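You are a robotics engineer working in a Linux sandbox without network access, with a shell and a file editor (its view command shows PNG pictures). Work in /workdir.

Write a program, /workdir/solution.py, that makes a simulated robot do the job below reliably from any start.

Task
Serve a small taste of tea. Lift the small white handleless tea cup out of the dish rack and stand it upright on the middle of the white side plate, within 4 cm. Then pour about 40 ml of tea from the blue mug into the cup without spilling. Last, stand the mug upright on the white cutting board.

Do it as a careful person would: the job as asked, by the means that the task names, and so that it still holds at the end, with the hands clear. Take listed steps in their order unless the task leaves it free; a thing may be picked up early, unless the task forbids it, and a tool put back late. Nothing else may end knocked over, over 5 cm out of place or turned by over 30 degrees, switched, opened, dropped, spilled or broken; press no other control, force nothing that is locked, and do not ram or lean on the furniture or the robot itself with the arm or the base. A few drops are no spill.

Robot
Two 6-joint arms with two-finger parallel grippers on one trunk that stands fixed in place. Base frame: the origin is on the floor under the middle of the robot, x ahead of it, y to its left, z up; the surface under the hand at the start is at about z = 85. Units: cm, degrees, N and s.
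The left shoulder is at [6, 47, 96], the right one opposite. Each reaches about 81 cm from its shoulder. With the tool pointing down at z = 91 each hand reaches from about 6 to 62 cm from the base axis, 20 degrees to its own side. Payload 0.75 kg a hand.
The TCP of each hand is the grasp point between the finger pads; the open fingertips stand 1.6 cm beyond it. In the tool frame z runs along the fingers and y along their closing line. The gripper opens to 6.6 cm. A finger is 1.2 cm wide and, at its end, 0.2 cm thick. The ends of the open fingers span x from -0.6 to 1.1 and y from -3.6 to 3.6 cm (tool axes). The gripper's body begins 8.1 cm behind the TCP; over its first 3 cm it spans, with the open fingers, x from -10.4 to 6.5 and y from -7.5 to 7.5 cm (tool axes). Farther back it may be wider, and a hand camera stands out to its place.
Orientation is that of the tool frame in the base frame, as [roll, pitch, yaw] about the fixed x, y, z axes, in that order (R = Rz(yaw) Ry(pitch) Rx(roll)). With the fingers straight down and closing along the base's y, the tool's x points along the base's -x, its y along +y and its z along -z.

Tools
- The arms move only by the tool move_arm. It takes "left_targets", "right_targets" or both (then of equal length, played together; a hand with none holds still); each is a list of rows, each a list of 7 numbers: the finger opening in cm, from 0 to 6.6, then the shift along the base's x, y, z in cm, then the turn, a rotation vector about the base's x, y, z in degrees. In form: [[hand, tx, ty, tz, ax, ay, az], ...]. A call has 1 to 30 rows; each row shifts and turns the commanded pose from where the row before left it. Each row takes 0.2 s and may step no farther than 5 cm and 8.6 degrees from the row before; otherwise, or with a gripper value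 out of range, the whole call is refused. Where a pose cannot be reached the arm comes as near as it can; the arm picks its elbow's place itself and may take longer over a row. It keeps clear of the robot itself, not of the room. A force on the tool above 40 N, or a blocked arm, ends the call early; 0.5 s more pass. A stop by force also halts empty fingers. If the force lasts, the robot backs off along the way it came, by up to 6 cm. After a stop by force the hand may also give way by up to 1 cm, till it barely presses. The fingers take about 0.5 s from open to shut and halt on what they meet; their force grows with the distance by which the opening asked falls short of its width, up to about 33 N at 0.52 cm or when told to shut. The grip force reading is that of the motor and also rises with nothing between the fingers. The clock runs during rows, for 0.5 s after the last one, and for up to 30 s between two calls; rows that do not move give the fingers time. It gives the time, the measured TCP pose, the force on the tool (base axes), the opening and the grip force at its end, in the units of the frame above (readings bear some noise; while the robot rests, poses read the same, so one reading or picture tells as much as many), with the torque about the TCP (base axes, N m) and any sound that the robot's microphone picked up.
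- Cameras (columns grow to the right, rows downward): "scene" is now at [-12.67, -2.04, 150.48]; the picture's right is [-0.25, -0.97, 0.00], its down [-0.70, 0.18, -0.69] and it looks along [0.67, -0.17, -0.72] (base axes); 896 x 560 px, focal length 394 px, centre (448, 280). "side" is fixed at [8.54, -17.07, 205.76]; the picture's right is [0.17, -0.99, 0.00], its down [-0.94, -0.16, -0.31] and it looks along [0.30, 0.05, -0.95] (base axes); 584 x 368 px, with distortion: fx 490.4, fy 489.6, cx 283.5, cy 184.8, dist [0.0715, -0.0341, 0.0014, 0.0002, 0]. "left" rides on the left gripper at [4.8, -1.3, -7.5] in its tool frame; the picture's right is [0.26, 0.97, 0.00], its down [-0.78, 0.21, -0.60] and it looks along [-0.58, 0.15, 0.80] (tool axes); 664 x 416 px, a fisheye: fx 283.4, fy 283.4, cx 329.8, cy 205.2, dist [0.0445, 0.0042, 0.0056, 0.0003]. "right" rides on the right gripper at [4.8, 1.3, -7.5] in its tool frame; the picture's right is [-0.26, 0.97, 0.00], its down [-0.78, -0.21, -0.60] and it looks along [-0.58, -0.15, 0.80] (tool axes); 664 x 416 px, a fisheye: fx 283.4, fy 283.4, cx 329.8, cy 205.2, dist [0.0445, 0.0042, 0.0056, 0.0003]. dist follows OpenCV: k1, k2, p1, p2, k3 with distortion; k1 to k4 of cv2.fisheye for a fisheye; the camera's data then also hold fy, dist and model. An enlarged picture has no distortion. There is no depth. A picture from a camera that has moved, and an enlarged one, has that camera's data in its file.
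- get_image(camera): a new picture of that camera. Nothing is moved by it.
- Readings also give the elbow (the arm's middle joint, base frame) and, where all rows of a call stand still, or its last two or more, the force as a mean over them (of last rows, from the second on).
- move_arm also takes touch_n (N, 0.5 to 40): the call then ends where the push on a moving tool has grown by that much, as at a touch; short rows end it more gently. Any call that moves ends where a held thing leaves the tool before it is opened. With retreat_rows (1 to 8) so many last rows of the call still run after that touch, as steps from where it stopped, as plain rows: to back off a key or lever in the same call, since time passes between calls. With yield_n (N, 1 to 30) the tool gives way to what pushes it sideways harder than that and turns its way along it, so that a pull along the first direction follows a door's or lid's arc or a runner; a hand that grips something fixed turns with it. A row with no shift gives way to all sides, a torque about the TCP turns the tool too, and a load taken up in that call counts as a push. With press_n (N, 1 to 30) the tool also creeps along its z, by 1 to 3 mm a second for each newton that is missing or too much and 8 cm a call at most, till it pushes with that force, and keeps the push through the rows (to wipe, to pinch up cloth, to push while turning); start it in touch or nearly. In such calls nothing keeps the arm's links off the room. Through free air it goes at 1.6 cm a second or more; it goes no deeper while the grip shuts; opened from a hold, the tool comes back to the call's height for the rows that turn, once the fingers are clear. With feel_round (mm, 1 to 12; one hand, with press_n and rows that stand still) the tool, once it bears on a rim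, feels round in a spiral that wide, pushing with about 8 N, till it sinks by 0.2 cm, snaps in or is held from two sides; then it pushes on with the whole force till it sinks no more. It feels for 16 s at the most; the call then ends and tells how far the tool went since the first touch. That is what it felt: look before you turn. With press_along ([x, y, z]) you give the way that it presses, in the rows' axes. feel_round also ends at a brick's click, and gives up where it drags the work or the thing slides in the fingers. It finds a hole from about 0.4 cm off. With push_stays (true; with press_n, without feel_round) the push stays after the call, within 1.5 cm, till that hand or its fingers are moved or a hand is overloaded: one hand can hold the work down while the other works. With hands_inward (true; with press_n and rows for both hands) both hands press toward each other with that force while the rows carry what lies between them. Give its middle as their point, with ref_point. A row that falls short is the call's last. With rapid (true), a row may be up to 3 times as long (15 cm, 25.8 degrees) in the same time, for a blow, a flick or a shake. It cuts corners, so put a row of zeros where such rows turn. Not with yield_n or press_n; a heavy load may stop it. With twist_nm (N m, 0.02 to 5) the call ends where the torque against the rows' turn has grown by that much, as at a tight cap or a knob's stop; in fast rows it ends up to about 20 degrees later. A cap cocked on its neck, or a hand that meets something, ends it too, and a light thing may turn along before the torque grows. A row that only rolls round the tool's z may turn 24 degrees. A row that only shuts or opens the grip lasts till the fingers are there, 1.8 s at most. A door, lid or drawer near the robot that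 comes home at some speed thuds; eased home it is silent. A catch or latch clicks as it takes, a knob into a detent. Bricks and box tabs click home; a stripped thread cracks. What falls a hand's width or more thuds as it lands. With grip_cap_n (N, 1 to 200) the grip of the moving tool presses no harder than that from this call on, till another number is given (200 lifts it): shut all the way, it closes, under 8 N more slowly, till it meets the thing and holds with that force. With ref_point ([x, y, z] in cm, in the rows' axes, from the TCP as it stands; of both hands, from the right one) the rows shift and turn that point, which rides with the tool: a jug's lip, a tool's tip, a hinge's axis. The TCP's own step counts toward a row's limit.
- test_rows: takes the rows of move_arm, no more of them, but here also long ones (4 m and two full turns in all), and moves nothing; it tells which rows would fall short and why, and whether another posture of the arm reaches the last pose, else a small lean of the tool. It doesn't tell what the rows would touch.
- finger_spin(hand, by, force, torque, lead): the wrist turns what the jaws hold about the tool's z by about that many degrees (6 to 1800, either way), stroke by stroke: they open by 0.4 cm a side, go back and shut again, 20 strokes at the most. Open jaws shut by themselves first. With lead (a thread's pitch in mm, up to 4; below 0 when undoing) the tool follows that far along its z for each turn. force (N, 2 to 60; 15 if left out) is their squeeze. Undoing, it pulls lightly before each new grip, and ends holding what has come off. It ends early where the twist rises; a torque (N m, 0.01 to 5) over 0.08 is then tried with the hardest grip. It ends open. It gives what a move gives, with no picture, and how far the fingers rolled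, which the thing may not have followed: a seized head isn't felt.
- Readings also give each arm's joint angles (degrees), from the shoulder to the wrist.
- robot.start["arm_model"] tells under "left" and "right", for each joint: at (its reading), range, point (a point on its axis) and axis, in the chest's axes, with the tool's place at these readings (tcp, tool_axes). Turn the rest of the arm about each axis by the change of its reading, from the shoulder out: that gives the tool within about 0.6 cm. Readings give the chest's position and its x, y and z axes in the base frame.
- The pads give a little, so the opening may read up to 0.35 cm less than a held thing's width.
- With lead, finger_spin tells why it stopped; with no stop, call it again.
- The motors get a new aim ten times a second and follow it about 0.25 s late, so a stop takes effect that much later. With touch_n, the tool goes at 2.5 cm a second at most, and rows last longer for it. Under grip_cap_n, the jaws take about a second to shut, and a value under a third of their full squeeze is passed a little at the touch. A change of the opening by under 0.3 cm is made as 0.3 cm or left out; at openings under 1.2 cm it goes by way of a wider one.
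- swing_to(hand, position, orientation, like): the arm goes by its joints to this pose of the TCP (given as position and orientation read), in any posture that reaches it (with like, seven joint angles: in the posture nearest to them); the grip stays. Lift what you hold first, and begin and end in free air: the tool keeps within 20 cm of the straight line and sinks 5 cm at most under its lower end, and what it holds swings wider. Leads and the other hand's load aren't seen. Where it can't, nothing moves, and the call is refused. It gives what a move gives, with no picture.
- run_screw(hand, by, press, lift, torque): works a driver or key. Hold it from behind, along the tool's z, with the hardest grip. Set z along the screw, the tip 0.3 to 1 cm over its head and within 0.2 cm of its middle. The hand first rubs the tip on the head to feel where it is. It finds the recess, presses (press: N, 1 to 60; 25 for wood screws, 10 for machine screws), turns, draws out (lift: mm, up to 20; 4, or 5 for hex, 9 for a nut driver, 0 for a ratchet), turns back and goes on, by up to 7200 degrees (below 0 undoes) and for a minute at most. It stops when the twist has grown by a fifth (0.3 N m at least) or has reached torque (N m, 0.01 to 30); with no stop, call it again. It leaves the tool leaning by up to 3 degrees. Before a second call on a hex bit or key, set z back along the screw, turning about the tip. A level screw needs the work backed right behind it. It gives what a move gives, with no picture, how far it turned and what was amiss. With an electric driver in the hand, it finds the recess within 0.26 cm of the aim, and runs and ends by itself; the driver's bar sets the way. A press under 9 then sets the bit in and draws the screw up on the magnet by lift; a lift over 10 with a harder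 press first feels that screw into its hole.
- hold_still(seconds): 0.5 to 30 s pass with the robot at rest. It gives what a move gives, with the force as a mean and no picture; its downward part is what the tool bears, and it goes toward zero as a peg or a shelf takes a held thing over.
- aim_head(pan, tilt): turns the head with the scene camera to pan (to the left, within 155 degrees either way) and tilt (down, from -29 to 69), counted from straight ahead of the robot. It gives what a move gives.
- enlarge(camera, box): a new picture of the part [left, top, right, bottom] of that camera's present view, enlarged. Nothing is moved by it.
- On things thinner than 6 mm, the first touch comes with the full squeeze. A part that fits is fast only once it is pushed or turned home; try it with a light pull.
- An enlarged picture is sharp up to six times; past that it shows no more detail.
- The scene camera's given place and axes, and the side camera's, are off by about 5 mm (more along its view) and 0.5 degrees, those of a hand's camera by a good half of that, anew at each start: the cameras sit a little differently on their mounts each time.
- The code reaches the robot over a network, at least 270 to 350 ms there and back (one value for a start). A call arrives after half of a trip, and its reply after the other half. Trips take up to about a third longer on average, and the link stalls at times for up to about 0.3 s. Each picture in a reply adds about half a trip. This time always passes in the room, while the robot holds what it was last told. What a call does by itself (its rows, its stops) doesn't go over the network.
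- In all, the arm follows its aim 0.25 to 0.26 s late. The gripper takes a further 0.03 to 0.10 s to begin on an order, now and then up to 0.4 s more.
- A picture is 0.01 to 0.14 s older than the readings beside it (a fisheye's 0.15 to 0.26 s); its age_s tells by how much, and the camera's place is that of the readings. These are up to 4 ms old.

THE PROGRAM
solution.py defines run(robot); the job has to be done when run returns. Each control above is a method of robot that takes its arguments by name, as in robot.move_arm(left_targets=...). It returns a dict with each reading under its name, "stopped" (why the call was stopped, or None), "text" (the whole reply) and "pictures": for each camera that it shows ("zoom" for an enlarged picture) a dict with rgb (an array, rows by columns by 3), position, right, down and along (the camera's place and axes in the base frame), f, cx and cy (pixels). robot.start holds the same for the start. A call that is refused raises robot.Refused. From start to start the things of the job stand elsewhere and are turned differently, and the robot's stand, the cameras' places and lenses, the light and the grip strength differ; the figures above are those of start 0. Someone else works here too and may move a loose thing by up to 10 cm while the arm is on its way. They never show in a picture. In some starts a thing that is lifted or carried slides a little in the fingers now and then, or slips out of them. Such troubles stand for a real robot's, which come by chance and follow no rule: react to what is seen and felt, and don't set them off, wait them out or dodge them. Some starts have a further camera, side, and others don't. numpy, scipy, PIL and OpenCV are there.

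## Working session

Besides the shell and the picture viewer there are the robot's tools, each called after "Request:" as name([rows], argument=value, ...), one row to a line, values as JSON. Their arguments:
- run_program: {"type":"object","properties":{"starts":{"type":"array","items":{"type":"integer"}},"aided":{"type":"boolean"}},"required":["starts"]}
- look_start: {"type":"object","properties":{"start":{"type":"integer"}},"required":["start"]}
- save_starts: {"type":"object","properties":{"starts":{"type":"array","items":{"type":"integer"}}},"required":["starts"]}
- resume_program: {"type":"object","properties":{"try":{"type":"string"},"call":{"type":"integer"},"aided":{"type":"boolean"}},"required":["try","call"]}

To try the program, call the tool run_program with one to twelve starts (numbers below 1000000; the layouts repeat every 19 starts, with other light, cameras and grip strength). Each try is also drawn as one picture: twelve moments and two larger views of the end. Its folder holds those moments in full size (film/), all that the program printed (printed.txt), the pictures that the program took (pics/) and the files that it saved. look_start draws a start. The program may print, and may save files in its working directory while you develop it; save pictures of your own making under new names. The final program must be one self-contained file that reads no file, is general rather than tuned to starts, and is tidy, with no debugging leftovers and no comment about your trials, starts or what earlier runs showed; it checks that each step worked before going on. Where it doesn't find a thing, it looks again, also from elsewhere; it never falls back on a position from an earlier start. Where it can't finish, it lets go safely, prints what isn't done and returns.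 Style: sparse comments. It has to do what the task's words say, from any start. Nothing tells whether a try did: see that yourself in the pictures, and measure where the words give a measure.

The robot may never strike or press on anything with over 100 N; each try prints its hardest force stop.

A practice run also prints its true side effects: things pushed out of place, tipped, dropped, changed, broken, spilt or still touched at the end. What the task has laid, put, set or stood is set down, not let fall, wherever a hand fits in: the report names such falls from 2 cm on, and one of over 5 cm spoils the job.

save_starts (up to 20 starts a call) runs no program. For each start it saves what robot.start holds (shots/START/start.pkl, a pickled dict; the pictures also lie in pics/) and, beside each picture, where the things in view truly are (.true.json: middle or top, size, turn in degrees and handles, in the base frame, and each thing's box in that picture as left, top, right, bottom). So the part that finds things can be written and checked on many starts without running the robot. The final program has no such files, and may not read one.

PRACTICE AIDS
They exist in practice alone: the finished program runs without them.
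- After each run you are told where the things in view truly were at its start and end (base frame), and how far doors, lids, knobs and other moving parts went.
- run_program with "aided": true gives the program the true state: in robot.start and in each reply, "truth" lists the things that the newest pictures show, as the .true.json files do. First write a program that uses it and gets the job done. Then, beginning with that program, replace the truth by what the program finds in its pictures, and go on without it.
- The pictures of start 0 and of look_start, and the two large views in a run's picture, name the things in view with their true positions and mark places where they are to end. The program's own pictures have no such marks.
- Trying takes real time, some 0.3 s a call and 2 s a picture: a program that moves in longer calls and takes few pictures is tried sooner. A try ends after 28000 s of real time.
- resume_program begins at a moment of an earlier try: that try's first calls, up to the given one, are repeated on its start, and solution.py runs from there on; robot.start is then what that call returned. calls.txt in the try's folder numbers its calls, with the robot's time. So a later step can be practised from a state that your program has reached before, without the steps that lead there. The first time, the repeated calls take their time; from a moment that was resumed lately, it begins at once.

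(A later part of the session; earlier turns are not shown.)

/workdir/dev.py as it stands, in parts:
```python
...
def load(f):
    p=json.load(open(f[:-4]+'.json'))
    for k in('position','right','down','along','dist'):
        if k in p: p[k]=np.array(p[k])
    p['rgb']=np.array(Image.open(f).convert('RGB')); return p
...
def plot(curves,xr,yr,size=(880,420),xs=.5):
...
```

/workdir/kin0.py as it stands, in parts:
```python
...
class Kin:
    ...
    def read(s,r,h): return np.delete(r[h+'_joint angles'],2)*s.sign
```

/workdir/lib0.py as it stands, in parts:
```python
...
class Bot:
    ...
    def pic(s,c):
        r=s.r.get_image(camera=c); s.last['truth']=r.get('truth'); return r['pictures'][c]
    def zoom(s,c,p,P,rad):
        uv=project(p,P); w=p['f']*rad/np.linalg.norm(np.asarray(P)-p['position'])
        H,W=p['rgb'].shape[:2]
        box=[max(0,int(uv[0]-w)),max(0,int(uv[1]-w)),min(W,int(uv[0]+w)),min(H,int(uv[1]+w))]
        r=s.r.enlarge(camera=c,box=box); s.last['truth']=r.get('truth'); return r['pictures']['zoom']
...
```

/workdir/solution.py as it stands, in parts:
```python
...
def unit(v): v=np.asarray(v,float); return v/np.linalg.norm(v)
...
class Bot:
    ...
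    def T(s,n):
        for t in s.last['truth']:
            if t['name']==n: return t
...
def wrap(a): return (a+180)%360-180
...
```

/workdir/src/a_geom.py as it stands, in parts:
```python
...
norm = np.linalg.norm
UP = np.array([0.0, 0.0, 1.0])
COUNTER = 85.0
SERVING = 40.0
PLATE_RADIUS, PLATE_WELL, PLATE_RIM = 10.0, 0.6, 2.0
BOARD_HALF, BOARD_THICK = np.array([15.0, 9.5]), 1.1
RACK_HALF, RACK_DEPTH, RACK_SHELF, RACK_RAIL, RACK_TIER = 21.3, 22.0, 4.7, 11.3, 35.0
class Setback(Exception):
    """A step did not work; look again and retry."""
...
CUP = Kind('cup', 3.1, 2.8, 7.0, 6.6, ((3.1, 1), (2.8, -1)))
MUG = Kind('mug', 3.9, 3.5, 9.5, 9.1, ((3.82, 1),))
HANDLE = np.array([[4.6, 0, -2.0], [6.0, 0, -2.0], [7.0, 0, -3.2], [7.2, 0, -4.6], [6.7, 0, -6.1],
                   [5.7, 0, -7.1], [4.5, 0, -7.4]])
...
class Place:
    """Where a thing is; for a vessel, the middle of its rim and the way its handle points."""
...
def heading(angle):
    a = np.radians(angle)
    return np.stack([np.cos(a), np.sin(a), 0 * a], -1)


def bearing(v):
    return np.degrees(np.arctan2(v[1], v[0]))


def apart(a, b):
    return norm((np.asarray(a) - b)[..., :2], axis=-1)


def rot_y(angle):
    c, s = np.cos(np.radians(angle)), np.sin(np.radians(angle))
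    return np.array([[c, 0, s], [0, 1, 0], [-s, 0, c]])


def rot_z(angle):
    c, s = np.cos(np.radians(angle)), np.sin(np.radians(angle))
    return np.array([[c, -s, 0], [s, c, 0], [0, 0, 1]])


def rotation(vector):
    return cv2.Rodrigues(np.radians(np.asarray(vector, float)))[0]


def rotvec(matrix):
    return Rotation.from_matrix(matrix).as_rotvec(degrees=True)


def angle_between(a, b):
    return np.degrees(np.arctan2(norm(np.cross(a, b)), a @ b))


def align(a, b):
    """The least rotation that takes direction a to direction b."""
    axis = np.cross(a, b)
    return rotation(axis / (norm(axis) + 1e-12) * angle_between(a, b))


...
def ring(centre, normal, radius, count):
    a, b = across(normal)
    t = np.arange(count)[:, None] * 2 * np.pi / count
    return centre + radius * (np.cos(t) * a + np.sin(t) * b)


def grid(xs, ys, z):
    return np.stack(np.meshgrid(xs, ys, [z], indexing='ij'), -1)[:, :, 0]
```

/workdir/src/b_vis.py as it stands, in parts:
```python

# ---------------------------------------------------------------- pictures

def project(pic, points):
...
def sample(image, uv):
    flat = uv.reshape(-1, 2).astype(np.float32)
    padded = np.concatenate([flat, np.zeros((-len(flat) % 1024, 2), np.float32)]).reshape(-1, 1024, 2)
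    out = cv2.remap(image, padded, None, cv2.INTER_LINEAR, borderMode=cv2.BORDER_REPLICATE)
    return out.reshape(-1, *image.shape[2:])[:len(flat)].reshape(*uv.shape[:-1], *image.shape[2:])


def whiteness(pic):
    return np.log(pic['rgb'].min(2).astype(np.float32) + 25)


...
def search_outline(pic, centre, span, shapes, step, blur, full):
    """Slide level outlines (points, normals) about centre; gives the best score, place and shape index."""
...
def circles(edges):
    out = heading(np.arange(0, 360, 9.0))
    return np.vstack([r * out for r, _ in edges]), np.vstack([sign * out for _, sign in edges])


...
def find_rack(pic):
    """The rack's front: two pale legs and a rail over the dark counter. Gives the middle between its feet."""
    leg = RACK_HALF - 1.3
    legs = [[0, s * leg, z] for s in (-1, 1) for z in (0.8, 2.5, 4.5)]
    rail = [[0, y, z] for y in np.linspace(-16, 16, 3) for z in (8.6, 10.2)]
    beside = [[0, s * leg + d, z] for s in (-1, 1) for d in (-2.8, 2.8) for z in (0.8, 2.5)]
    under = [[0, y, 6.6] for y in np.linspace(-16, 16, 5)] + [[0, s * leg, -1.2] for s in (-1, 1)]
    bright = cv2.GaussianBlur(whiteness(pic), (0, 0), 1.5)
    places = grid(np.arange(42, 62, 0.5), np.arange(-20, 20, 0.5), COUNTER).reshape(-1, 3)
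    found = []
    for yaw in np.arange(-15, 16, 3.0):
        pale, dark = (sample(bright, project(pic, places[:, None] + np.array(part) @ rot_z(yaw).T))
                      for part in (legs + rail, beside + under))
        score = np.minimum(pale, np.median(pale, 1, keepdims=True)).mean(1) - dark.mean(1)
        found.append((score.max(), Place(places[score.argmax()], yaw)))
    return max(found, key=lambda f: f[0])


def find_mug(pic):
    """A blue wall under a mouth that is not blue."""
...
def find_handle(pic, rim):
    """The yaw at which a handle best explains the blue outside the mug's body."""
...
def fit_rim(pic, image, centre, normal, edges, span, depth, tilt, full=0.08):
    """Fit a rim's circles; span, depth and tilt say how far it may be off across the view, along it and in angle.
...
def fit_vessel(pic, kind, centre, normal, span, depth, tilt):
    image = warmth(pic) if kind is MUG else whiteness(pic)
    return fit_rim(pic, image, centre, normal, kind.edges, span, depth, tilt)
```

View /workdir/pics/a.png

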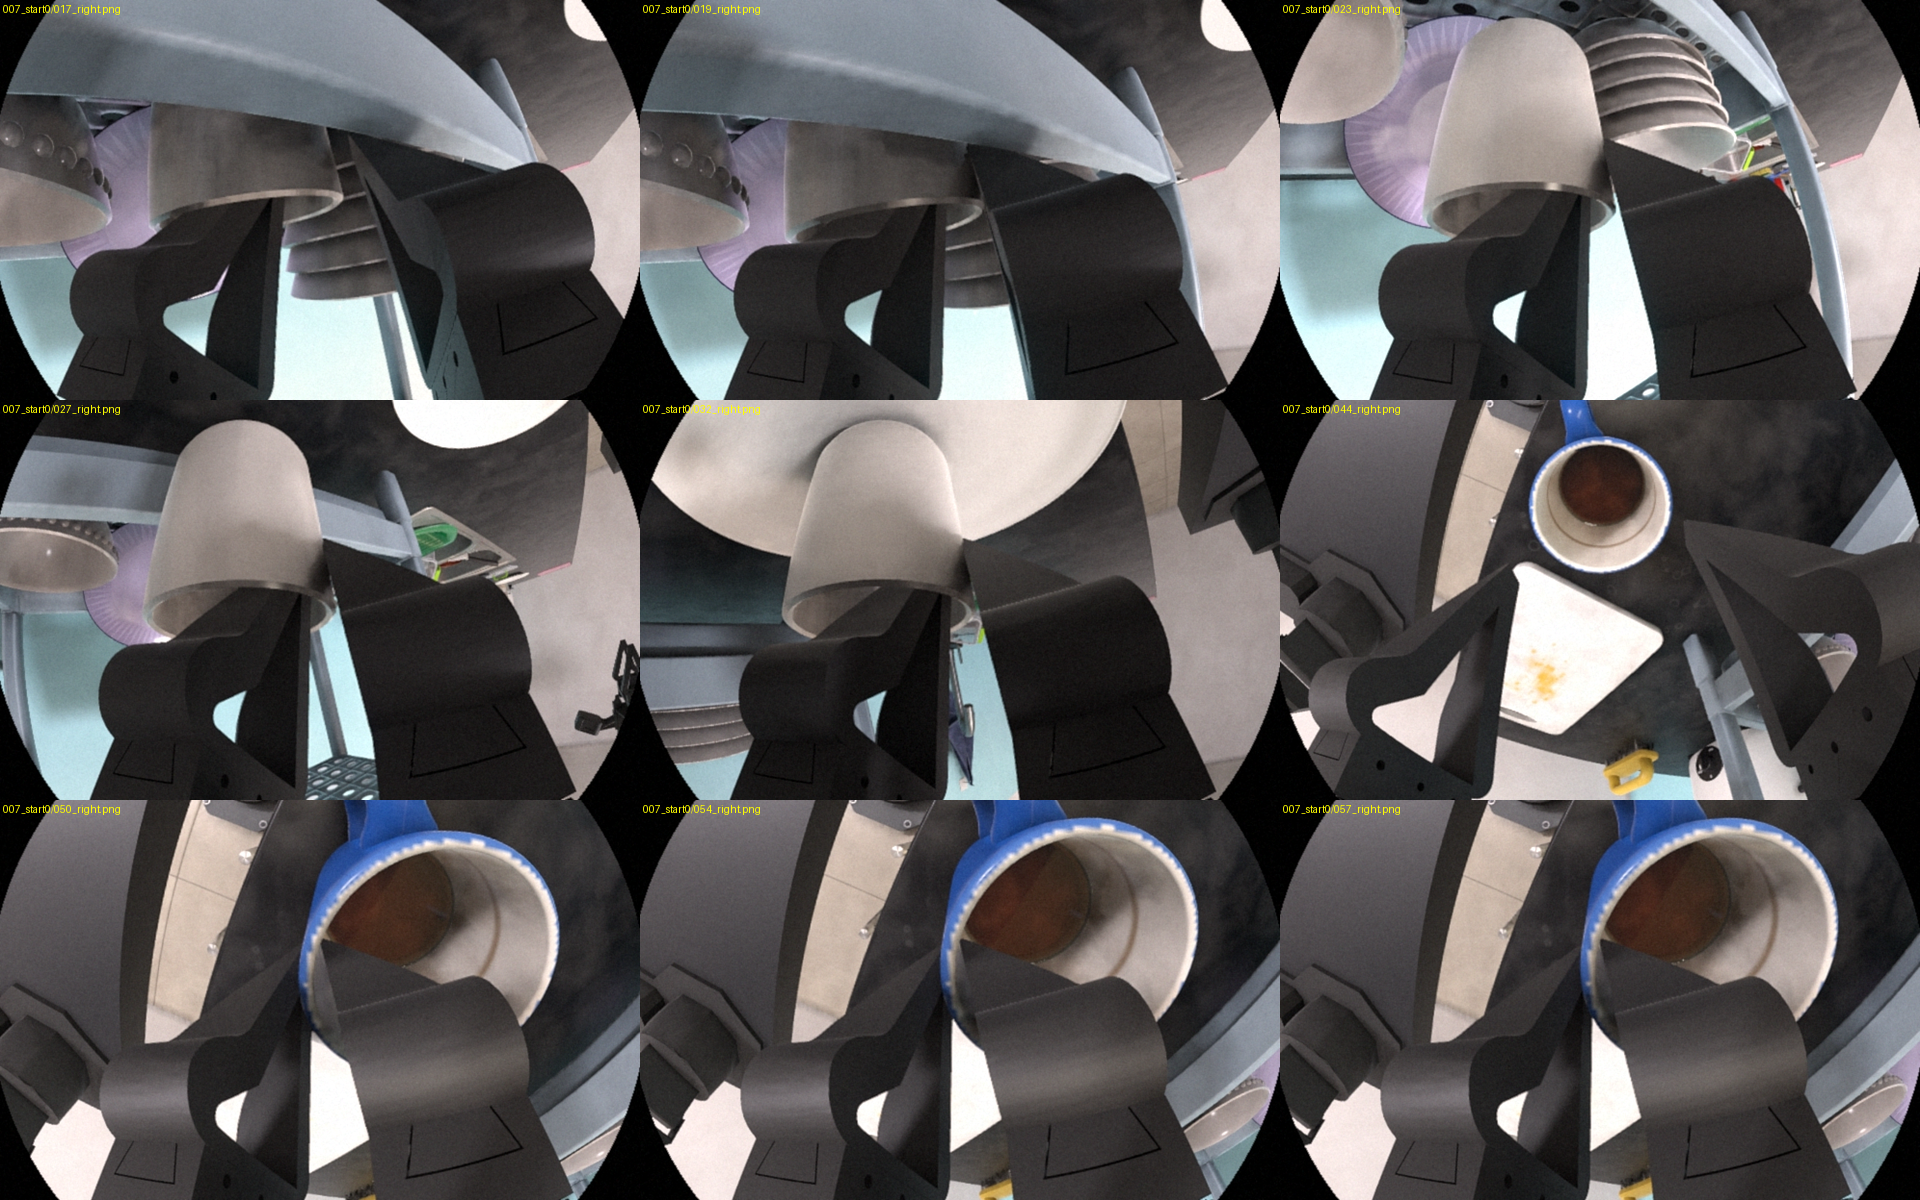

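```bash
cd /workdir; cat > tv2.py <<'E'
import glob,json,time,sys
exec(open('src/a_geom.py').read()); exec(open('src/b_vis.py').read())
from dev import load,draw,plot
from PIL import Image
np.set_printoptions(precision=2,suppress=True,linewidth=200)
def wall(pic,rim,kind):
    depths=np.arange(1,kind.depth+.6,.03)
    far=heading(bearing(rim-pic['position'])+np.linspace(-25,25,41))
    pts=rim+kind.inner*far-depths[:,None,None]*UP
    eye=pic['position']; through=eye+(pts-eye)*((rim[2]-eye[2])/(pts[...,2:]-eye[2]))
    seen=apart(through,rim)<kind.inner-.12
    rgb=sample(pic['rgb'].astype(np.float32),project(pic,pts))
    return depths,rgb,seen
A=[];B=[];ims=[]
for i in range(12):
    d=f'runs/012_start{i}'
    p=load(sorted(glob.glob(d+'/pics/*scene.png'))[-1]); Z=[load(f) for f in sorted(glob.glob(d+'/pics/*zoom.png'))]
    sm,mu=find_mug(p); C,n,q=fit_vessel(Z[0],MUG,mu.at,UP,1.5,1,1)
    ds,rgb,seen=wall(Z[0],C,MUG); ok=seen.sum(1)>=8
    m=np.array([np.median(rgb[k][seen[k]],0) for k in np.where(ok)[0]]); ds=ds[ok]
    w=np.log((m[:,0]+5)/(m[:,2]+5)); b=np.log(m[:,2]+5)
    A.append((ds,w-np.median(w[(ds>4)&(ds<5.5)]))); B.append((ds,b-np.median(b[(ds>4)&(ds<5.5)]))); print(i,C,ds[-1])
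    uv=project(Z[0],C).astype(int); ims.append(cv2.resize(Z[0]['rgb'][max(0,uv[1]-150):uv[1]+150,uv[0]-170:uv[0]+170],(150,140),interpolation=cv2.INTER_AREA))
Image.fromarray(np.vstack([np.hstack([plot(A,(4,9.5),(-.3,.9),(900,400)),plot(B,(4,9.5),(-2,.4),(900,400))]),np.hstack(ims)])).save('pics/a.png')
E
python3 tv2.py
cat > tm.py <<'E'
import numpy as np
from scipy.optimize import least_squares
r,H=3.5,9.1
def held(th,h):
    t=np.radians(th); s=(np.arange(24)+.5)*H/24
    b=np.clip((h[:,None]+s*np.cos(t))/np.sin(t),0,2*r)
    return (r*r*np.arccos(1-b/r)-(r-b)*np.sqrt(2*r*b-b*b)).mean(1)*H
hs=np.linspace(0,2.5,26)
def dose(V,peak,hold,k,off,ex=1.5,sc=1,t0=60):
    u=np.arange(1,29)/28; up=u-np.sin(2*np.pi*u)/(2*np.pi)
    for th in t0+(peak-t0)*np.r_[up,np.ones(4*hold),1-up]:
        th=78+(th-78)*sc+off
        V-=.05*k*np.interp(V,held(th,hs),hs)**ex
    return V
def res(x,V0,show=False,**kw):
    e=[V0-dose(V0,p,3,*x,**kw)-m for p,m in((77,24.6),(80,38.2),(84,56.6))]
    V=V0
    for p,m in zip((77,78,79,80.5,82,84),(22.7,31,37.4,43.6,50,58.1)):
        V=dose(V,p,2,*x,**kw); e.append(V0-V-m)
    return np.array(e)
np.set_printoptions(precision=2,suppress=True)
for V0 in(68,71,75):
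  for x0 in([70,.5],[70,.5,1.5],[70,.5,1.5,1]):
    s=least_squares(res,x0,args=(V0,),diff_step=1e-3); print(V0,s.x,s.fun)
E
python3 tm.py
```

```text
0 [ 33.82 -14.14  94.42] 8.620000000000006
1 [39.12 -3.63 94.59] 7.960000000000006
2 [ 39.89 -24.5   94.64] 7.090000000000005
3 [ 43.68 -10.64  94.62] 7.150000000000006
4 [32.1  -0.45 95.97] 9.100000000000007
5 [34.07 -1.99 95.93] 8.710000000000008
6 [42.52 -4.93 94.27] 7.480000000000006
7 [ 41.71 -16.    95.18] 7.180000000000005
8 [39.52 -2.2  95.31] 7.810000000000006
9 [ 42.4  -15.87  94.9 ] 7.150000000000006
10 [ 44.87 -11.64  94.09] 7.060000000000006
11 [34.45  1.76 94.62] 8.800000000000008
68 [87.55  0.75] [ 2.08  0.09 -4.18  2.55  1.93  0.5  -0.21 -1.24 -3.1 ]
68 [83.17  2.62  2.43] [ 1.82 -0.08 -4.22  2.28  1.89  0.77  0.06 -1.01 -3.05]
68 [100.66   0.93   1.84   1.24] [-0.42  0.66 -0.43  0.05  0.09 -0.37  0.2   0.39 -0.23]
71 [92.22 -0.08] [ 1.81  0.15 -3.63  2.31  1.68  0.33 -0.21 -1.05 -2.62]
71 [88.45  1.84  2.49] [ 1.56 -0.02 -3.66  2.03  1.65  0.61  0.06 -0.83 -2.59]
71 [104.4    0.93   2.25   1.2 ] [-0.4   0.58 -0.38  0.07  0.09 -0.34  0.17  0.36 -0.18]
75 [98.36 -1.15] [ 1.47  0.22 -2.96  1.99  1.37  0.11 -0.22 -0.82 -2.05]
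75 [97.28  0.73  2.51] [ 1.23  0.07 -2.96  1.71  1.34  0.39  0.02 -0.63 -2.04]
75 [104.11   0.64   2.66   1.15] [-0.37  0.51 -0.34  0.11  0.08 -0.34  0.13  0.33 -0.13]
```

View /workdir/pics/a.png

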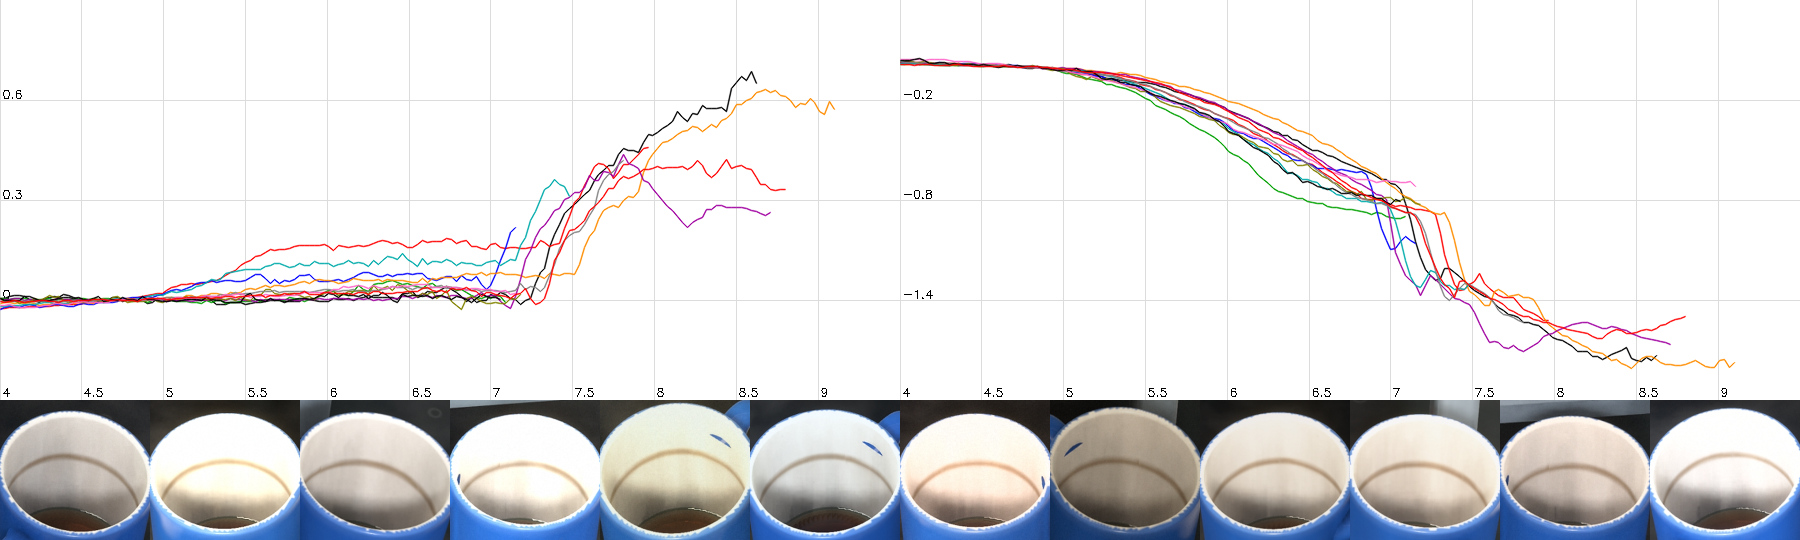

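```bash
cd /workdir; cat > tv3.py <<'E'
exec(open('tv2.py').read().split('A=[];B=[]')[0])
A=[];B=[];ims=[]
fs=[f for r in('015','016','017','018') for f in sorted(glob.glob(f'runs/{r}_start0/pics/*zoom.png'))]
print(len(fs))
for f in fs[-16:]:
    z=load(f)
    C,n,q=fit_rim(z,whiteness(z),np.array([35.8,8.5,92.6]),UP,((2.8,-1),),1.5,.1,.5)
    C2,n2,q2=fit_vessel(z,CUP,np.array([35.8,8.5,92.6]),UP,1.5,.1,.5)
    ds,rgb,seen=wall(z,C,CUP); ok=seen.sum(1)>=8
    m=np.array([np.median(rgb[k][seen[k]],0) for k in np.where(ok)[0]]); ds=ds[ok]
    w=np.log((m[:,0]+5)/(m[:,2]+5)); b=np.log(m[:,2]+5); w-=np.median(w[(ds>2)&(ds<3.5)])
    A.append((ds,w)); B.append((ds,b-np.median(b[(ds>2)&(ds<3.5)]))); fall=b[:-8]-b[8:]
    print(f[5:8],f[-12:-9],C,round(q,2),C2,round(q2,2),round(ds[-1],2),'warm',ds[np.argmax((w>.12)&(ds>3))].round(2),'fall',ds[fall.argmax()+4].round(2),fall.max().round(2))
    uv=project(z,C).astype(int); ims.append(cv2.resize(z['rgb'][max(0,uv[1]-150):uv[1]+150,uv[0]-170:uv[0]+170],(225,200),interpolation=cv2.INTER_AREA))
Image.fromarray(np.vstack([np.hstack([plot(A,(2,7),(-.3,.9),(900,400)),plot(B,(2,7),(-2,.4),(900,400))]),np.hstack(ims[:8]),np.hstack(ims[8:])])).save('pics/a.png')
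E
python3 tv3.py
```

```text
16
015 115 [35.9   8.41 92.61] 0.64 [35.9   8.41 92.6 ] 0.5 6.85 warm 1.0 fall 5.17 0.27
015 118 [35.9   8.41 92.61] 0.63 [35.9   8.41 92.61] 0.48 6.85 warm 5.17 fall 4.99 0.73
015 121 [35.9   8.41 92.6 ] 0.66 [35.9   8.41 92.6 ] 0.5 6.85 warm 5.17 fall 4.99 0.72
016 115 [35.9   8.41 92.61] 0.64 [35.9   8.41 92.6 ] 0.49 6.85 warm 1.0 fall 5.17 0.27
016 118 [35.9   8.41 92.61] 0.66 [35.9   8.41 92.62] 0.5 6.82 warm 4.45 fall 6.16 0.79
016 121 [35.9   8.41 92.61] 0.64 [35.9   8.41 92.61] 0.49 6.82 warm 4.45 fall 4.21 0.67
017 115 [35.9   8.41 92.61] 0.64 [35.9   8.41 92.6 ] 0.5 6.85 warm 1.0 fall 5.17 0.27
017 118 [35.9   8.41 92.6 ] 0.65 [35.89  8.41 92.61] 0.5 6.85 warm 5.68 fall 5.5 0.72
017 122 [35.9   8.41 92.61] 0.65 [35.9   8.41 92.6 ] 0.52 6.85 warm 5.68 fall 5.5 0.69
017 126 [35.9   8.41 92.61] 0.65 [35.89  8.41 92.63] 0.52 6.82 warm 4.63 fall 4.42 0.74
018 117 [35.9   8.41 92.6 ] 0.64 [35.9   8.41 92.59] 0.5 6.85 warm 5.77 fall 5.56 0.64
018 121 [35.9   8.41 92.61] 0.64 [35.9   8.41 92.6 ] 0.5 6.85 warm 5.44 fall 5.26 0.8
018 125 [35.9   8.41 92.61] 0.61 [35.89  8.41 92.61] 0.47 6.82 warm 5.2 fall 5.02 0.78
018 128 [35.9   8.41 92.61] 0.6 [35.9   8.41 92.61] 0.49 6.82 warm 4.99 fall 4.78 0.76
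018 132 [35.9   8.41 92.61] 0.62 [35.9   8.41 92.61] 0.47 6.82 warm 4.72 fall 4.51 0.77
018 136 [35.9   8.41 92.61] 0.59 [35.9   8.41 92.61] 0.48 6.82 warm 4.39 fall 4.18 0.68
```

View /workdir/pics/a.png

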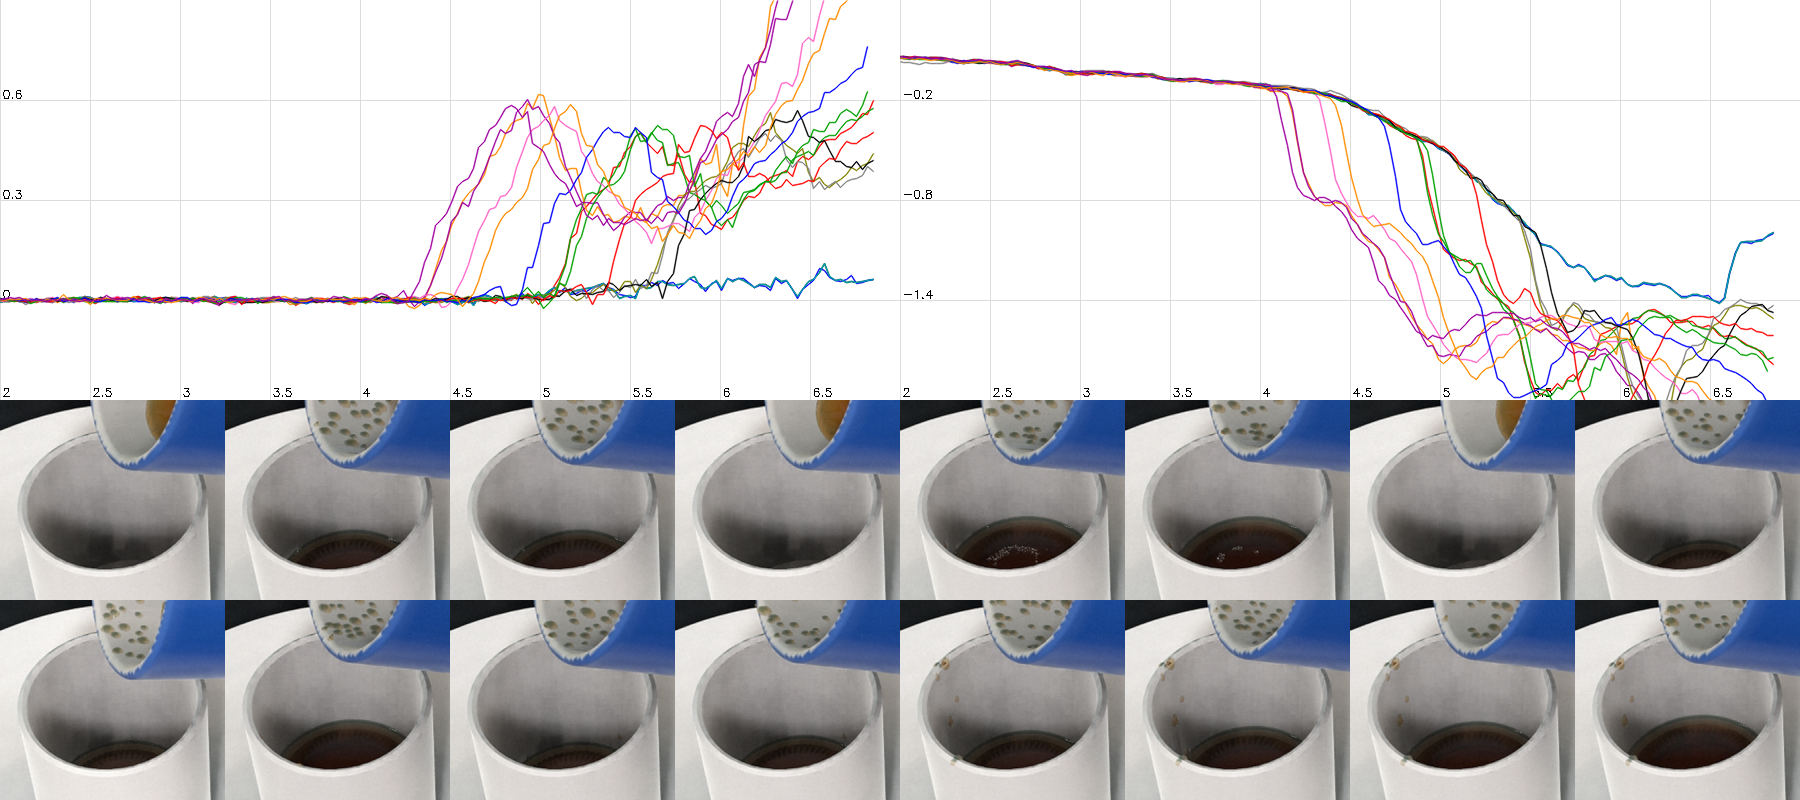

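```bash
cd /workdir/src && cat >> b_vis.py <<'E'

def read_tea(pic, kind, rim):
    """Millilitres in a standing vessel from the dark edge on its far wall, and whether that edge is in sight.

    Without the edge it gives the most that could lie hidden.
    """
    step, eye = 0.03, pic['position']
    depths = np.arange(1.0, kind.depth, step)
    wall = rim + kind.inner * heading(bearing(rim - eye) + np.linspace(-25, 25, 41)) - depths[:, None, None] * UP
    through = eye + (wall - eye) * (rim[2] - eye[2]) / (wall[..., 2:] - eye[2])
    visible = apart(through, rim) < kind.inner - 0.12
    colours = sample(pic['rgb'].astype(np.float32), project(pic, wall))
    red, _, blue = np.log([np.median(c[v], 0) + 5 for c, v in zip(colours, visible) if v.sum() >= 8]).T

    def shifted(profile, cm):
        return profile[np.clip(np.arange(len(profile)) + round(cm / step), 0, len(profile) - 1)]
    fall = shifted(blue, -0.09) - shifted(blue, 0.09)
    shading = shifted(blue, -0.3) - shifted(blue, -0.12)
    lasting = shifted(blue, -0.12) - shifted(blue, 0.5)
    browner = shifted(red - blue, 0.4) - shifted(red - blue, -0.1)
    edge = (fall - shading > 0.15) & (fall >= shifted(fall, step)) & (lasting > 0.3) & (browner > 0.06)
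    depth = depths[edge.argmax()] + 0.08 if edge.any() else depths[len(blue) - 1] - 0.2
    return np.pi * kind.inner ** 2 * (kind.depth - depth), bool(edge.any())


# ---------------------------------------------------------------- pouring

READY_TILT, SWING_ROWS, HOLD_ROWS = 60.0, 7, 2


def dose_tilts(start, peak, per_row=1):
    """One brisk tip and return: a slow trickle would cling to the mug's wall."""
    u = np.arange(1, SWING_ROWS * per_row + 1) / (SWING_ROWS * per_row)
    rise = u - np.sin(2 * np.pi * u) / (2 * np.pi)
    return start + (peak - start) * np.r_[rise, np.ones(HOLD_ROWS * per_row), 1 - rise]


def dose_volume(tea, peak):
    """Millilitres that one dose takes from a mug with this much tea, as flow over a weir."""
    r, heads, left = MUG.inner, np.linspace(0, 2.5, 26), tea
    stations = (np.arange(24) + 0.5) * MUG.depth / 24
    for tilt in np.radians(79 + 1.2 * (dose_tilts(READY_TILT, peak, 4) - 79)):
        wet = np.clip((heads[:, None] + stations * np.cos(tilt)) / np.sin(tilt), 0, 2 * r)
        held = (r * r * np.arccos(1 - wet / r) - (r - wet) * np.sqrt(wet * (2 * r - wet))).mean(1) * MUG.depth
        left -= 0.05 * 104 * np.interp(left, held, heads) ** 2.25
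    return tea - left


def dose_peak(tea, amount):
    most = 90.0
    if dose_volume(tea, most) <= amount:
        return most
    if dose_volume(tea, READY_TILT) >= amount:
        return READY_TILT
    return brentq(lambda peak: dose_volume(tea, peak) - amount, READY_TILT, most, xtol=0.02)

E
cat > c_arm.py <<'E'

# ---------------------------------------------------------------- arms

class Arm:
    REACH = 59.4

    def __init__(self, robot, side):
        self.robot, self.side, self.reading = robot, side, robot.start
        model = robot.start['arm_model'][side]
        points, turn = np.array(model['point']), np.sign(model['axis'][0][2])
        self.signs = np.array([turn, 1, 1, turn, 1, turn])
        self.limits = np.delete(model['range'], 2, 0)
        self.shoulder = points[1] + robot.start['chest position']
        self.lengths = [norm(b - a) for a, b in
                        ((points[1], points[3]), (points[3], points[5]), (points[5], np.array(model['tcp'])))]
        upper = points[3] - points[1]
        self.bend = np.degrees(np.arctan2(upper @ heading(turn * model['at'][0]), upper[2])) - model['at'][1]
        self.hand = 1 if side == 'left' else -1
        self.opening = 6.6
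        self.offset = np.zeros(3)  # this arm's frame minus the head camera's
        self.leaning = np.zeros(6)  # which way each joint last moved against its friction

    @property
    def joints(self):
        return np.delete(self.reading[self.side + '_joint angles'], 2) * self.signs

    @property
    def position(self):
        return np.array(self.reading[self.side + '_position'], float)

    @property
    def axes(self):
        return Rotation.from_euler('xyz', self.reading[self.side + '_orientation'], degrees=True).as_matrix()

    @property
    def gap(self):
        return self.reading[self.side + '_opening']

    def forward(self, q):
        base = rot_z(q[0])
        fore = base @ rot_y(q[1] + q[2])
        axes = fore @ rot_z(q[3]) @ rot_y(q[4]) @ rot_z(q[5])
        links = np.c_[(base @ rot_y(q[1] + self.bend))[:, 2], fore[:, 2], axes[:, 2]]
        return self.shoulder + links @ self.lengths, axes

    def stretch(self, position, axes):
        return norm(position - self.lengths[2] * axes[:, 2] - self.shoulder)

    def inverse(self, position, axes, near=np.array([0, 0, 0, 0, 45.0, 0])):
        a, b, c = self.lengths
        wrist = position - c * axes[:, 2] - self.shoulder
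        cosine = (wrist @ wrist - a * a - b * b) / (2 * a * b)
        if cosine > 1:
            return None
        elbow = np.arccos(cosine)
        lean = np.arctan2(norm(wrist[:2]), wrist[2]) - np.arctan2(b * np.sin(elbow), a + b * cosine)
        q1, q2, q3 = bearing(wrist), np.degrees(lean) - self.bend, np.degrees(elbow) + self.bend
        m = (rot_z(q1) @ rot_y(q2 + q3)).T @ axes
        q4, q5, q6 = bearing(m[:, 2]), np.degrees(np.arccos(np.clip(m[2, 2], -1, 1))), bearing([-m[2, 0], m[2, 1]])
        ways = near + wrap(np.array([[q1, q2, q3, q4, q5, q6], [q1, q2, q3, q4 + 180, -q5, q6 + 180]]) - near)
        q = ways[np.abs(ways - near).sum(1).argmin()]
        return q if np.all((q > self.limits[:, 0] + 3) & (q < self.limits[:, 1] - 3)) else None

    def ease(self, position, axes, pivot, most=25):
        """Tip the hand about a point of it toward the shoulder, as far as needed to stay in reach."""
        centre = position + axes @ pivot
        wrist, home = position - self.lengths[2] * axes[:, 2] - centre, self.shoulder - centre
        cosine = (wrist @ wrist + home @ home - self.REACH ** 2) / (2 * norm(wrist) * norm(home))
        excess = angle_between(wrist, home) - np.degrees(np.arccos(np.clip(cosine, -1, 1)))
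        if excess <= 0:
            return position, axes
        tip = rotation(unit(np.cross(wrist, home)) * min(excess, most))
        return centre + tip @ (position - centre), tip @ axes

    def leg(self, q, start, end, pivot, long_way, pace):
        change = end[1] @ start[1].T
        twist = bearing([change[0, 0] + change[1, 1], change[1, 0] - change[0, 1]])
        swing = rotvec(change @ rot_z(-twist))
        twist -= long_way * np.copysign(360, twist)
        a, b = (position + axes @ pivot for position, axes in (start, end))
        count = int(max(norm(b - a) / pace, np.hypot(twist, norm(swing)) / (2 + 1.6 * pace))) + 1
        qs = [q]
        for t in np.arange(1, count + 1) / count:
            axes = rotation(swing * t) @ rot_z(twist * t) @ start[1]
            q = self.inverse(*self.ease(a + (b - a) * t - axes @ pivot, axes, pivot), q)
            if q is None or np.abs(q - qs[-1]).max() > 30:
                return None
            qs.append(q)
        return qs[1:]

    def route(self, poses, pace, pivot=np.zeros(3), q=None):
        """Joint angles along straight lines through the poses, pace cm apart; None if the arm can't follow."""
        qs = [self.joints if q is None else q]
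        for start, end in zip([self.forward(qs[0]), *poses], poses):
            leg = self.leg(qs[-1], start, end, pivot, False, pace) or self.leg(qs[-1], start, end, pivot, True, pace)
            if not leg:
                return None
            qs += leg
        return qs[1:]

    def send(self, rows):
        rows = [[self.opening, *map(float, row)] for row in rows]
        for i in range(0, len(rows), 30):
            self.reading = self.robot.move_arm(**{self.side + '_targets': rows[i:i + 30]})
            if self.reading['stopped']:
                self.leaning[:] = 0
                raise Setback(f"the {self.side} arm stopped: {self.reading['stopped']}")

    def trace(self, poses):
        """Shift the command by the steps between these poses."""
        rows = []
        for (p0, r0), (p1, r1) in zip(poses, poses[1:]):
            row = np.r_[p1 - p0, rotvec(r1 @ r0.T)]
            count = int(max(norm(row[:3]) / 4.9, norm(row[3:]) / 8.5)) + 1
            rows += [row / count] * count
        self.send(rows + [np.zeros(6)])

    def command(self, q):
        """The pose to ask for so that the joints, with their sag and friction, rest at q."""
        out = abs(self.lengths[:2] @ np.sin(np.radians([q[1] + self.bend, q[1] + q[2]]))) / 60
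        friction = np.array([0.15, 0.25 + 1.05 * out, 0.4, 0.15, 0.2, 0.15])
        return self.forward(q + friction * self.leaning - out * np.array([0, 1.2, 1.2, 0, 0, 0]))

    def follow(self, qs):
        anchor = self.joints
        poses = [self.command(anchor)]
        for q in qs:
            moved = np.abs(q - anchor) > 0.13
            self.leaning[moved], anchor[moved] = np.sign(q - anchor)[moved], q[moved]
            poses.append(self.command(q))
        self.trace(poses)

    def run(self, qs, tolerance):
        """Follow a route and correct the end; gives by how much it is still missed."""
        if qs is None:
            raise Setback(f'a pose is out of reach for the {self.side} arm')
        self.follow(qs)
        goal, strain = self.forward(qs[-1])[0], np.zeros(3)
        for _ in range(3):
            before = goal - self.position
            if norm(before) < tolerance:
                break
            self.follow(qs[-1:])
            after = goal - self.position
            strain = (strain + after) * (norm(after - before) < 0.3 * norm(before))
        if norm(strain) > 1:
            self.send([np.r_[-strain / 3, 0, 0, 0]] * 3)
        log(self.side, 'at', self.position, 'miss', goal - self.position, 'corr', _, 'q', self.joints.round().astype(int), 'gap', self.gap, 't', self.reading['time']) #D
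        return goal - self.position

    def go(self, poses, pace, tolerance, pivot=np.zeros(3)):
        return self.run(self.route(poses, pace, pivot), tolerance)

    def grip(self, opening):
        self.opening = opening
        self.send([np.zeros(6)] * 3)

    def lower(self, most):
        """Sink until the hand lags its command, then take that push off; tells whether it met something."""
        (x, y, top), axes, step, lag = self.position, self.axes, 0.35, 0.0
        while lag < 0.9 and self.position[2] > top - most:
            height = self.position[2]
            self.follow(self.route([(np.array([x, y, height - step]), axes)], 1) or [self.joints])
            sunk = height - self.position[2]
            lag = max(0.0, lag + step - 0.08 - sunk * 1.3)
            log('   sunk', round(sunk, 2), self.position) #D
        if lag >= 0.9:
            self.send([[0, 0, 0.6, 0, 0, 0]])
        return lag >= 0.9

    def picture(self):
        return self.robot.get_image(camera=self.side)['pictures'][self.side]


@dataclass(frozen=True)
class Grip:
    """A pinch on a vessel's wall, at the angle out from its handle."""
    kind: Kind
    out: float
    flip: int = 1
    lean: float = 0.0

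    @property
    def axes(self):
        y = heading(self.out) * self.flip
        return np.c_[np.cross(UP, y), y, -UP] @ rot_y(-self.lean)

    @property
    def point(self):
        if self.lean:  # slanted pads lie on a chord of the wall
            return heading(self.out) * 2.5 + heading(self.out - 90) * 0.4 - UP * 1.2
        return heading(self.out) * (self.kind.radius + self.kind.inner - 0.1) / 2 - UP * 2.2

    @property
    def rim(self):
        """The middle of the rim in the tool frame."""
        return -self.point @ self.axes

    @property
    def opening(self):
        return 2.2 if self.lean else 3.0 if self.kind is MUG else 2.6

    def pose(self, rim, turn):
        return rim + turn @ self.point, turn @ self.axes

    def upright(self, place, raised=0.0):
        return self.pose(place.at + UP * raised, rot_z(place.yaw))

    def tilted(self, lip, azimuth, tilt):
        """Tipped toward azimuth with the pinch on top and the lowest point of the rim at lip."""
        turn = rot_z(azimuth) @ rot_y(tilt)
        return self.pose(lip - turn[:, 0] * (self.kind.radius - 0.1), turn @ rot_z(180 - self.out))

    def pouring(self, cup, azimuth, tilt):
        height = 1 + CUP.radius / np.tan(np.radians(tilt))
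        return self.tilted(cup + UP * height, azimuth, tilt)

E
cat > d_plan.py <<'E'

# ---------------------------------------------------------------- planning

def hand_balls(arm, opening):
    """The gripper as balls (x, y, z, radius) in the tool frame."""
    fingers = [[0.2, s * (opening / 2 + out), z, r] for s in (-1, 1)
               for out, z, r in ((0.1, 1, 0.6), (0.4, -1, 0.8), (0.9, -3.5, 1.3), (1.4, -6, 1.8))]
    rail = [[x, y, -9.8, 1.7] for x in (-1.5, 1.5) for y in (-6, -3, 0, 3, 6)]
    camera = [[4.8, -1.3 * arm.hand, -9, 2.2]]
    bracket = [[-5, 0, -11.5, 2], [-7.5, 0, -11.5, 2], [-10, 0, -11.5, 2.5]]
    return np.array(fingers + rail + camera + bracket + [[0, 0, -14, 4], [0, 0, -19, 4.5]])


def vessel_balls(kind):
    """A vessel as balls about the middle of its rim."""
    points = np.vstack([ring(-UP * drop, UP, kind.radius - 0.6, 10) for drop in (0.6, kind.height / 2, kind.height - 0.6)])
    points = np.vstack([points, HANDLE]) if kind is MUG else points
    return np.c_[points, np.full(len(points), 0.6)]


def placed(balls, position, axes):
    return np.c_[position + balls[:, :3] @ axes.T, balls[:, 3]]


def beyond(excess):
    """Distance from a solid, given how far a point exceeds each of its bounds."""
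    return norm(np.maximum(excess, 0), axis=0) + np.minimum(np.max(excess, 0), 0)


class World(dict):
    """The places of the plate, board, rack, cup and mug in the head camera's frame."""

    def clearance(self, balls, skip=()):
        p = balls[:, :3]
        z = p[:, 2] - COUNTER
        board = np.abs((p - self['board'].at) @ rot_z(self['board'].yaw))[:, :2] - BOARD_HALF
        x, y = (p - self['rack'].at).T[:2]
        deep, wide = np.abs(x - RACK_DEPTH / 2) - RACK_DEPTH / 2, np.abs(y) - RACK_HALF
        handle = self['mug'].at + HANDLE @ rot_z(self['mug'].yaw).T
        solids = [('counter', z),
                  ('plate', beyond([apart(p, self['plate'].at) - PLATE_RADIUS, z - PLATE_RIM])),
                  ('board', beyond([*board.T, z - BOARD_THICK])),
                  ('rack', beyond([deep, wide, z - RACK_RAIL])),
                  ('rack', beyond([deep, wide, RACK_TIER - z])),
                  ('rack', beyond([deep, np.abs(wide + 1.3) - 1.3])),
                  ('mug', norm(p[:, None] - handle, axis=2).min(1) - 0.8)]
        solids += [(k.name, beyond([apart(p, self[k.name].at) - k.radius, p[:, 2] - self[k.name].at[2]]))
                   for k in (CUP, MUG)]
        return min((distance - balls[:, 3]).min() for name, distance in solids if name not in skip)

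    def in_rack(self, at):
        x, y = (at - self['rack'].at)[:2]
        return 0 < x < RACK_DEPTH and abs(y) < RACK_HALF

    def on_board(self, at, margin):
        return bool(np.all(np.abs((at - self['board'].at) @ rot_z(self['board'].yaw))[:2] < BOARD_HALF - margin))

    def rim_height(self, kind, at):
        if self.in_rack(at):
            return COUNTER + RACK_SHELF + kind.height
        if apart(at, self['plate'].at) < PLATE_RADIUS:
            return COUNTER + PLATE_WELL + kind.height
        return COUNTER + BOARD_THICK * self.on_board(at, 0) + kind.height


def shifted_by(place, offset):
    return replace(place, at=place.at + offset)


class Planner:
    """Chooses grips, places and routes for one arm. Plans are tuples that begin with their cost."""
    DETOUR = 20

    def __init__(self, world, arm):
        self.world, self.arm = world, arm

    def strain(self, pose, grip):
        """The cost of gripping in this pose; infinite where it can't be done."""
        stretch = self.arm.stretch(*pose)
        q = self.arm.inverse(*pose) if stretch < Arm.REACH else None
        if q is None:
            return np.inf
        hand = placed(hand_balls(self.arm, grip.opening), pose[0] - self.arm.offset, pose[1])
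        room = self.world.clearance(hand, (grip.kind.name, 'counter', 'plate'))
        excess = np.maximum([(stretch - 54) / 3, (abs(q[5]) - 100) / 35, abs(q[3]) / 80, (4 - room) / 1.5], 0)
        return excess @ excess if room > 1 else np.inf

    def room(self, qs, opening, grip=None):
        """The least clearance along a route, of the hand and of what it holds."""
        if qs is None:
            return -np.inf
        balls, skip = hand_balls(self.arm, opening), ()
        if grip:
            balls, skip = np.vstack([balls, placed(vessel_balls(grip.kind), grip.rim, grip.axes.T)]), (grip.kind.name,)
        poses = map(self.arm.forward, qs)
        return self.world.clearance(np.vstack([placed(balls, p - self.arm.offset, r) for p, r in poses]), skip)

    def roomiest(self, options, opening, pace):
        """Of several lists of poses for the empty hand, the route with the most room."""
        routes = [self.arm.route(poses, pace) for poses in options]
        return max(routes, key=lambda qs: min(self.room(qs and qs[1:], opening), 4))

    def handovers(self, kind, turns):
        """Free places on the counter from which this arm can take the vessel, as (cost, place)."""
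        options = []
        for at in grid(np.arange(30.5, 47, 1.5), np.arange(-13, 20, 1.5), COUNTER + kind.height).reshape(-1, 3):
            out = bearing(self.arm.shoulder - at)
            for turn in turns:
                place, grip = Place(at, out - turn), Grip(kind, turn, -1)
                pose = grip.upright(shifted_by(place, self.arm.offset))
                if self.arm.stretch(*pose) > Arm.REACH - 1.2:
                    continue
                room = self.world.clearance(placed(vessel_balls(kind), at, rot_z(place.yaw)), (kind.name, 'counter'))
                if room > 1.2:
                    cost = self.strain(pose, grip) + max(0, 3.5 - room) ** 2 / 2 + (at[0] - 30) / 5 + abs(at[1]) / 6
                    options.append((self.DETOUR + cost, place))
        return sorted(options, key=lambda option: option[0])[:240]

    def carry(self, grip, goals, q):
        """(cost, goal, route) from the joint angles q to just above the best of the goals."""
        start, ends = self.arm.forward(q), []
        rim = start[0] + start[1] @ grip.rim
        for cost, goal in goals:
            pose = grip.upright(shifted_by(goal, self.arm.offset))
            cost += self.strain(pose, grip)
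            if cost < np.inf:
                ends.append((cost + abs(self.arm.inverse(*pose)[5] - q[5]) / 120, goal))
        floor = COUNTER + self.arm.offset[2] + grip.kind.height
        for cost, goal in sorted(ends, key=lambda end: end[0])[:12]:
            there = shifted_by(goal, self.arm.offset)
            for height in (3.5, 6, 12):
                rise = max(0, floor + height - rim[2])
                over = grip.upright(there, max(2, floor + height - there.at[2]))
                qs = self.arm.route([(start[0] + UP * rise, start[1]), over], 1.6, grip.rim, q)
                if self.room(qs and qs[2:], 1, grip) > 1.2:
                    down = self.arm.route([grip.upright(there, 2)], 1, grip.rim, qs[-1])
                    if down:
                        return cost + height / 4, goal, qs + down
        return np.inf, None, None

    def approach(self, grip, q):
        """(cost, azimuth, route) from the joint angles q to a tilted pose short of the cup."""
        cup = self.world['cup'].at + self.arm.offset
        side_on = bearing(self.world['eye'].at - cup) % 360 - 85
        best = np.inf, None, None
        for aside in (0, 10, -10, 20):
            azimuth = side_on + aside
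            cost = abs(aside) / 8 + max(self.strain(grip.pouring(cup + UP * 3, azimuth, tilt), grip) for tilt in (60, 88))
            for turn in (0, -20, 20, -40):
                if cost + abs(turn) / 20 < best[0]:
                    behind = cup - heading(azimuth + turn) * 8 + UP * 6
                    qs = self.arm.route([grip.tilted(behind, azimuth, 22), self.standoff(grip, azimuth)], 1.6, grip.rim, q)
                    if self.room(qs and qs[2:], 1, grip) > 1.3:
                        best = cost + abs(turn) / 20, azimuth, qs
        return best

    def standoff(self, grip, azimuth):
        return grip.tilted(self.world['cup'].at + self.arm.offset - heading(azimuth) * 2.5 + UP * 6.5, azimuth, 48)

    def pinch(self, kind, grips, onward):
        """(cost, grip) for taking a free-standing vessel so that the plan onward(grip, q) is cheapest."""
        place, best = shifted_by(self.world[kind.name], self.arm.offset), (np.inf, None)
        costs = [self.strain(grip.upright(place), grip) for grip in grips]
        for cost, grip in sorted(zip(costs, grips), key=lambda pair: pair[0]):
            if cost < best[0]:
                lift = self.arm.route([grip.upright(place, LIFT)], 4, grip.rim, self.arm.inverse(*grip.upright(place)))
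                cost += onward(grip, lift[-1])[0] if lift else np.inf
                best = min(best, (cost, grip), key=lambda plan: plan[0])
        return best

E
cat > e_job.py <<'E'

# ---------------------------------------------------------------- the job

LIFT = 4.0
CUP_GRIPS = [Grip(CUP, out, flip) for out in range(0, 360, 30) for flip in (-1, 1)]
MUG_GRIPS = [Grip(MUG, s * out, flip) for s in (-1, 1) for out in range(60, 180, 22) for flip in (-1, 1)]
POUR_GRIPS = [Grip(MUG, s * out, -1) for s in (-1, 1) for out in (60, 75, 90, 105, 120)]
HEAD_VIEWS = (-6, 45), (-25, 50), (15, 50)


class Job:
    def __init__(self, robot):
        self.robot = robot
        self.left, self.right = self.arms = Arm(robot, 'left'), Arm(robot, 'right')
        self.world = World()
        self.view = None
        self.held = None
        self.in_mug, self.in_cup = None, 0.0

    def planner(self, arm):
        return Planner(self.world, arm)

    # ---- looking

    def glance(self):
        self.view = self.robot.get_image(camera='scene')['pictures']['scene']
        self.world['eye'] = Place(np.array(self.view['position'], float))

    def zoom(self, centre, radius):
        half = self.view['f'] * radius / norm(centre - self.view['position'])
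        uv, size = project(self.view, centre), self.view['rgb'].shape[1::-1]
        box = np.r_[np.clip(uv - half, 0, np.subtract(size, 16)), np.clip(uv + half, 16, size)]
        return self.robot.enlarge(camera='scene', box=[int(v) for v in box])['pictures']['zoom']

    def examine(self, kind, guess, span):
        """Look closely for a standing vessel near guess and note it; gives the picture and the rim as fitted."""
        guess = np.r_[guess[:2], self.world.rim_height(kind, guess)]
        pic = self.zoom(guess - UP * (kind is MUG) * 2, kind.radius + 3 + span / 2)
        rim, _, quality = fit_vessel(pic, kind, guess, UP, span, 0.3, 1)
        log('   examine', kind.name, guess, rim, round(quality, 2)) #D
        if quality < 0.35:
            return None
        eye = pic['position']
        self.world[kind.name] = Place(eye + (rim - eye) * (guess[2] - eye[2]) / (rim[2] - eye[2]))
        return pic, rim

    def locate_cup(self):
        """Search where the cup was last, then the rack, then the whole counter."""
        if 'cup' in self.world and (found := self.examine(CUP, self.world['cup'].at, 2.5)):
            return found
        areas = [(self.world['rack'].at + [8, 0, RACK_SHELF], (6, 17))]
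        areas += [(np.array([38, y, COUNTER + 0.3]), (14, 17)) for y in (15, -15, -45)]
        for centre, span in areas:
            centre = centre + UP * CUP.height
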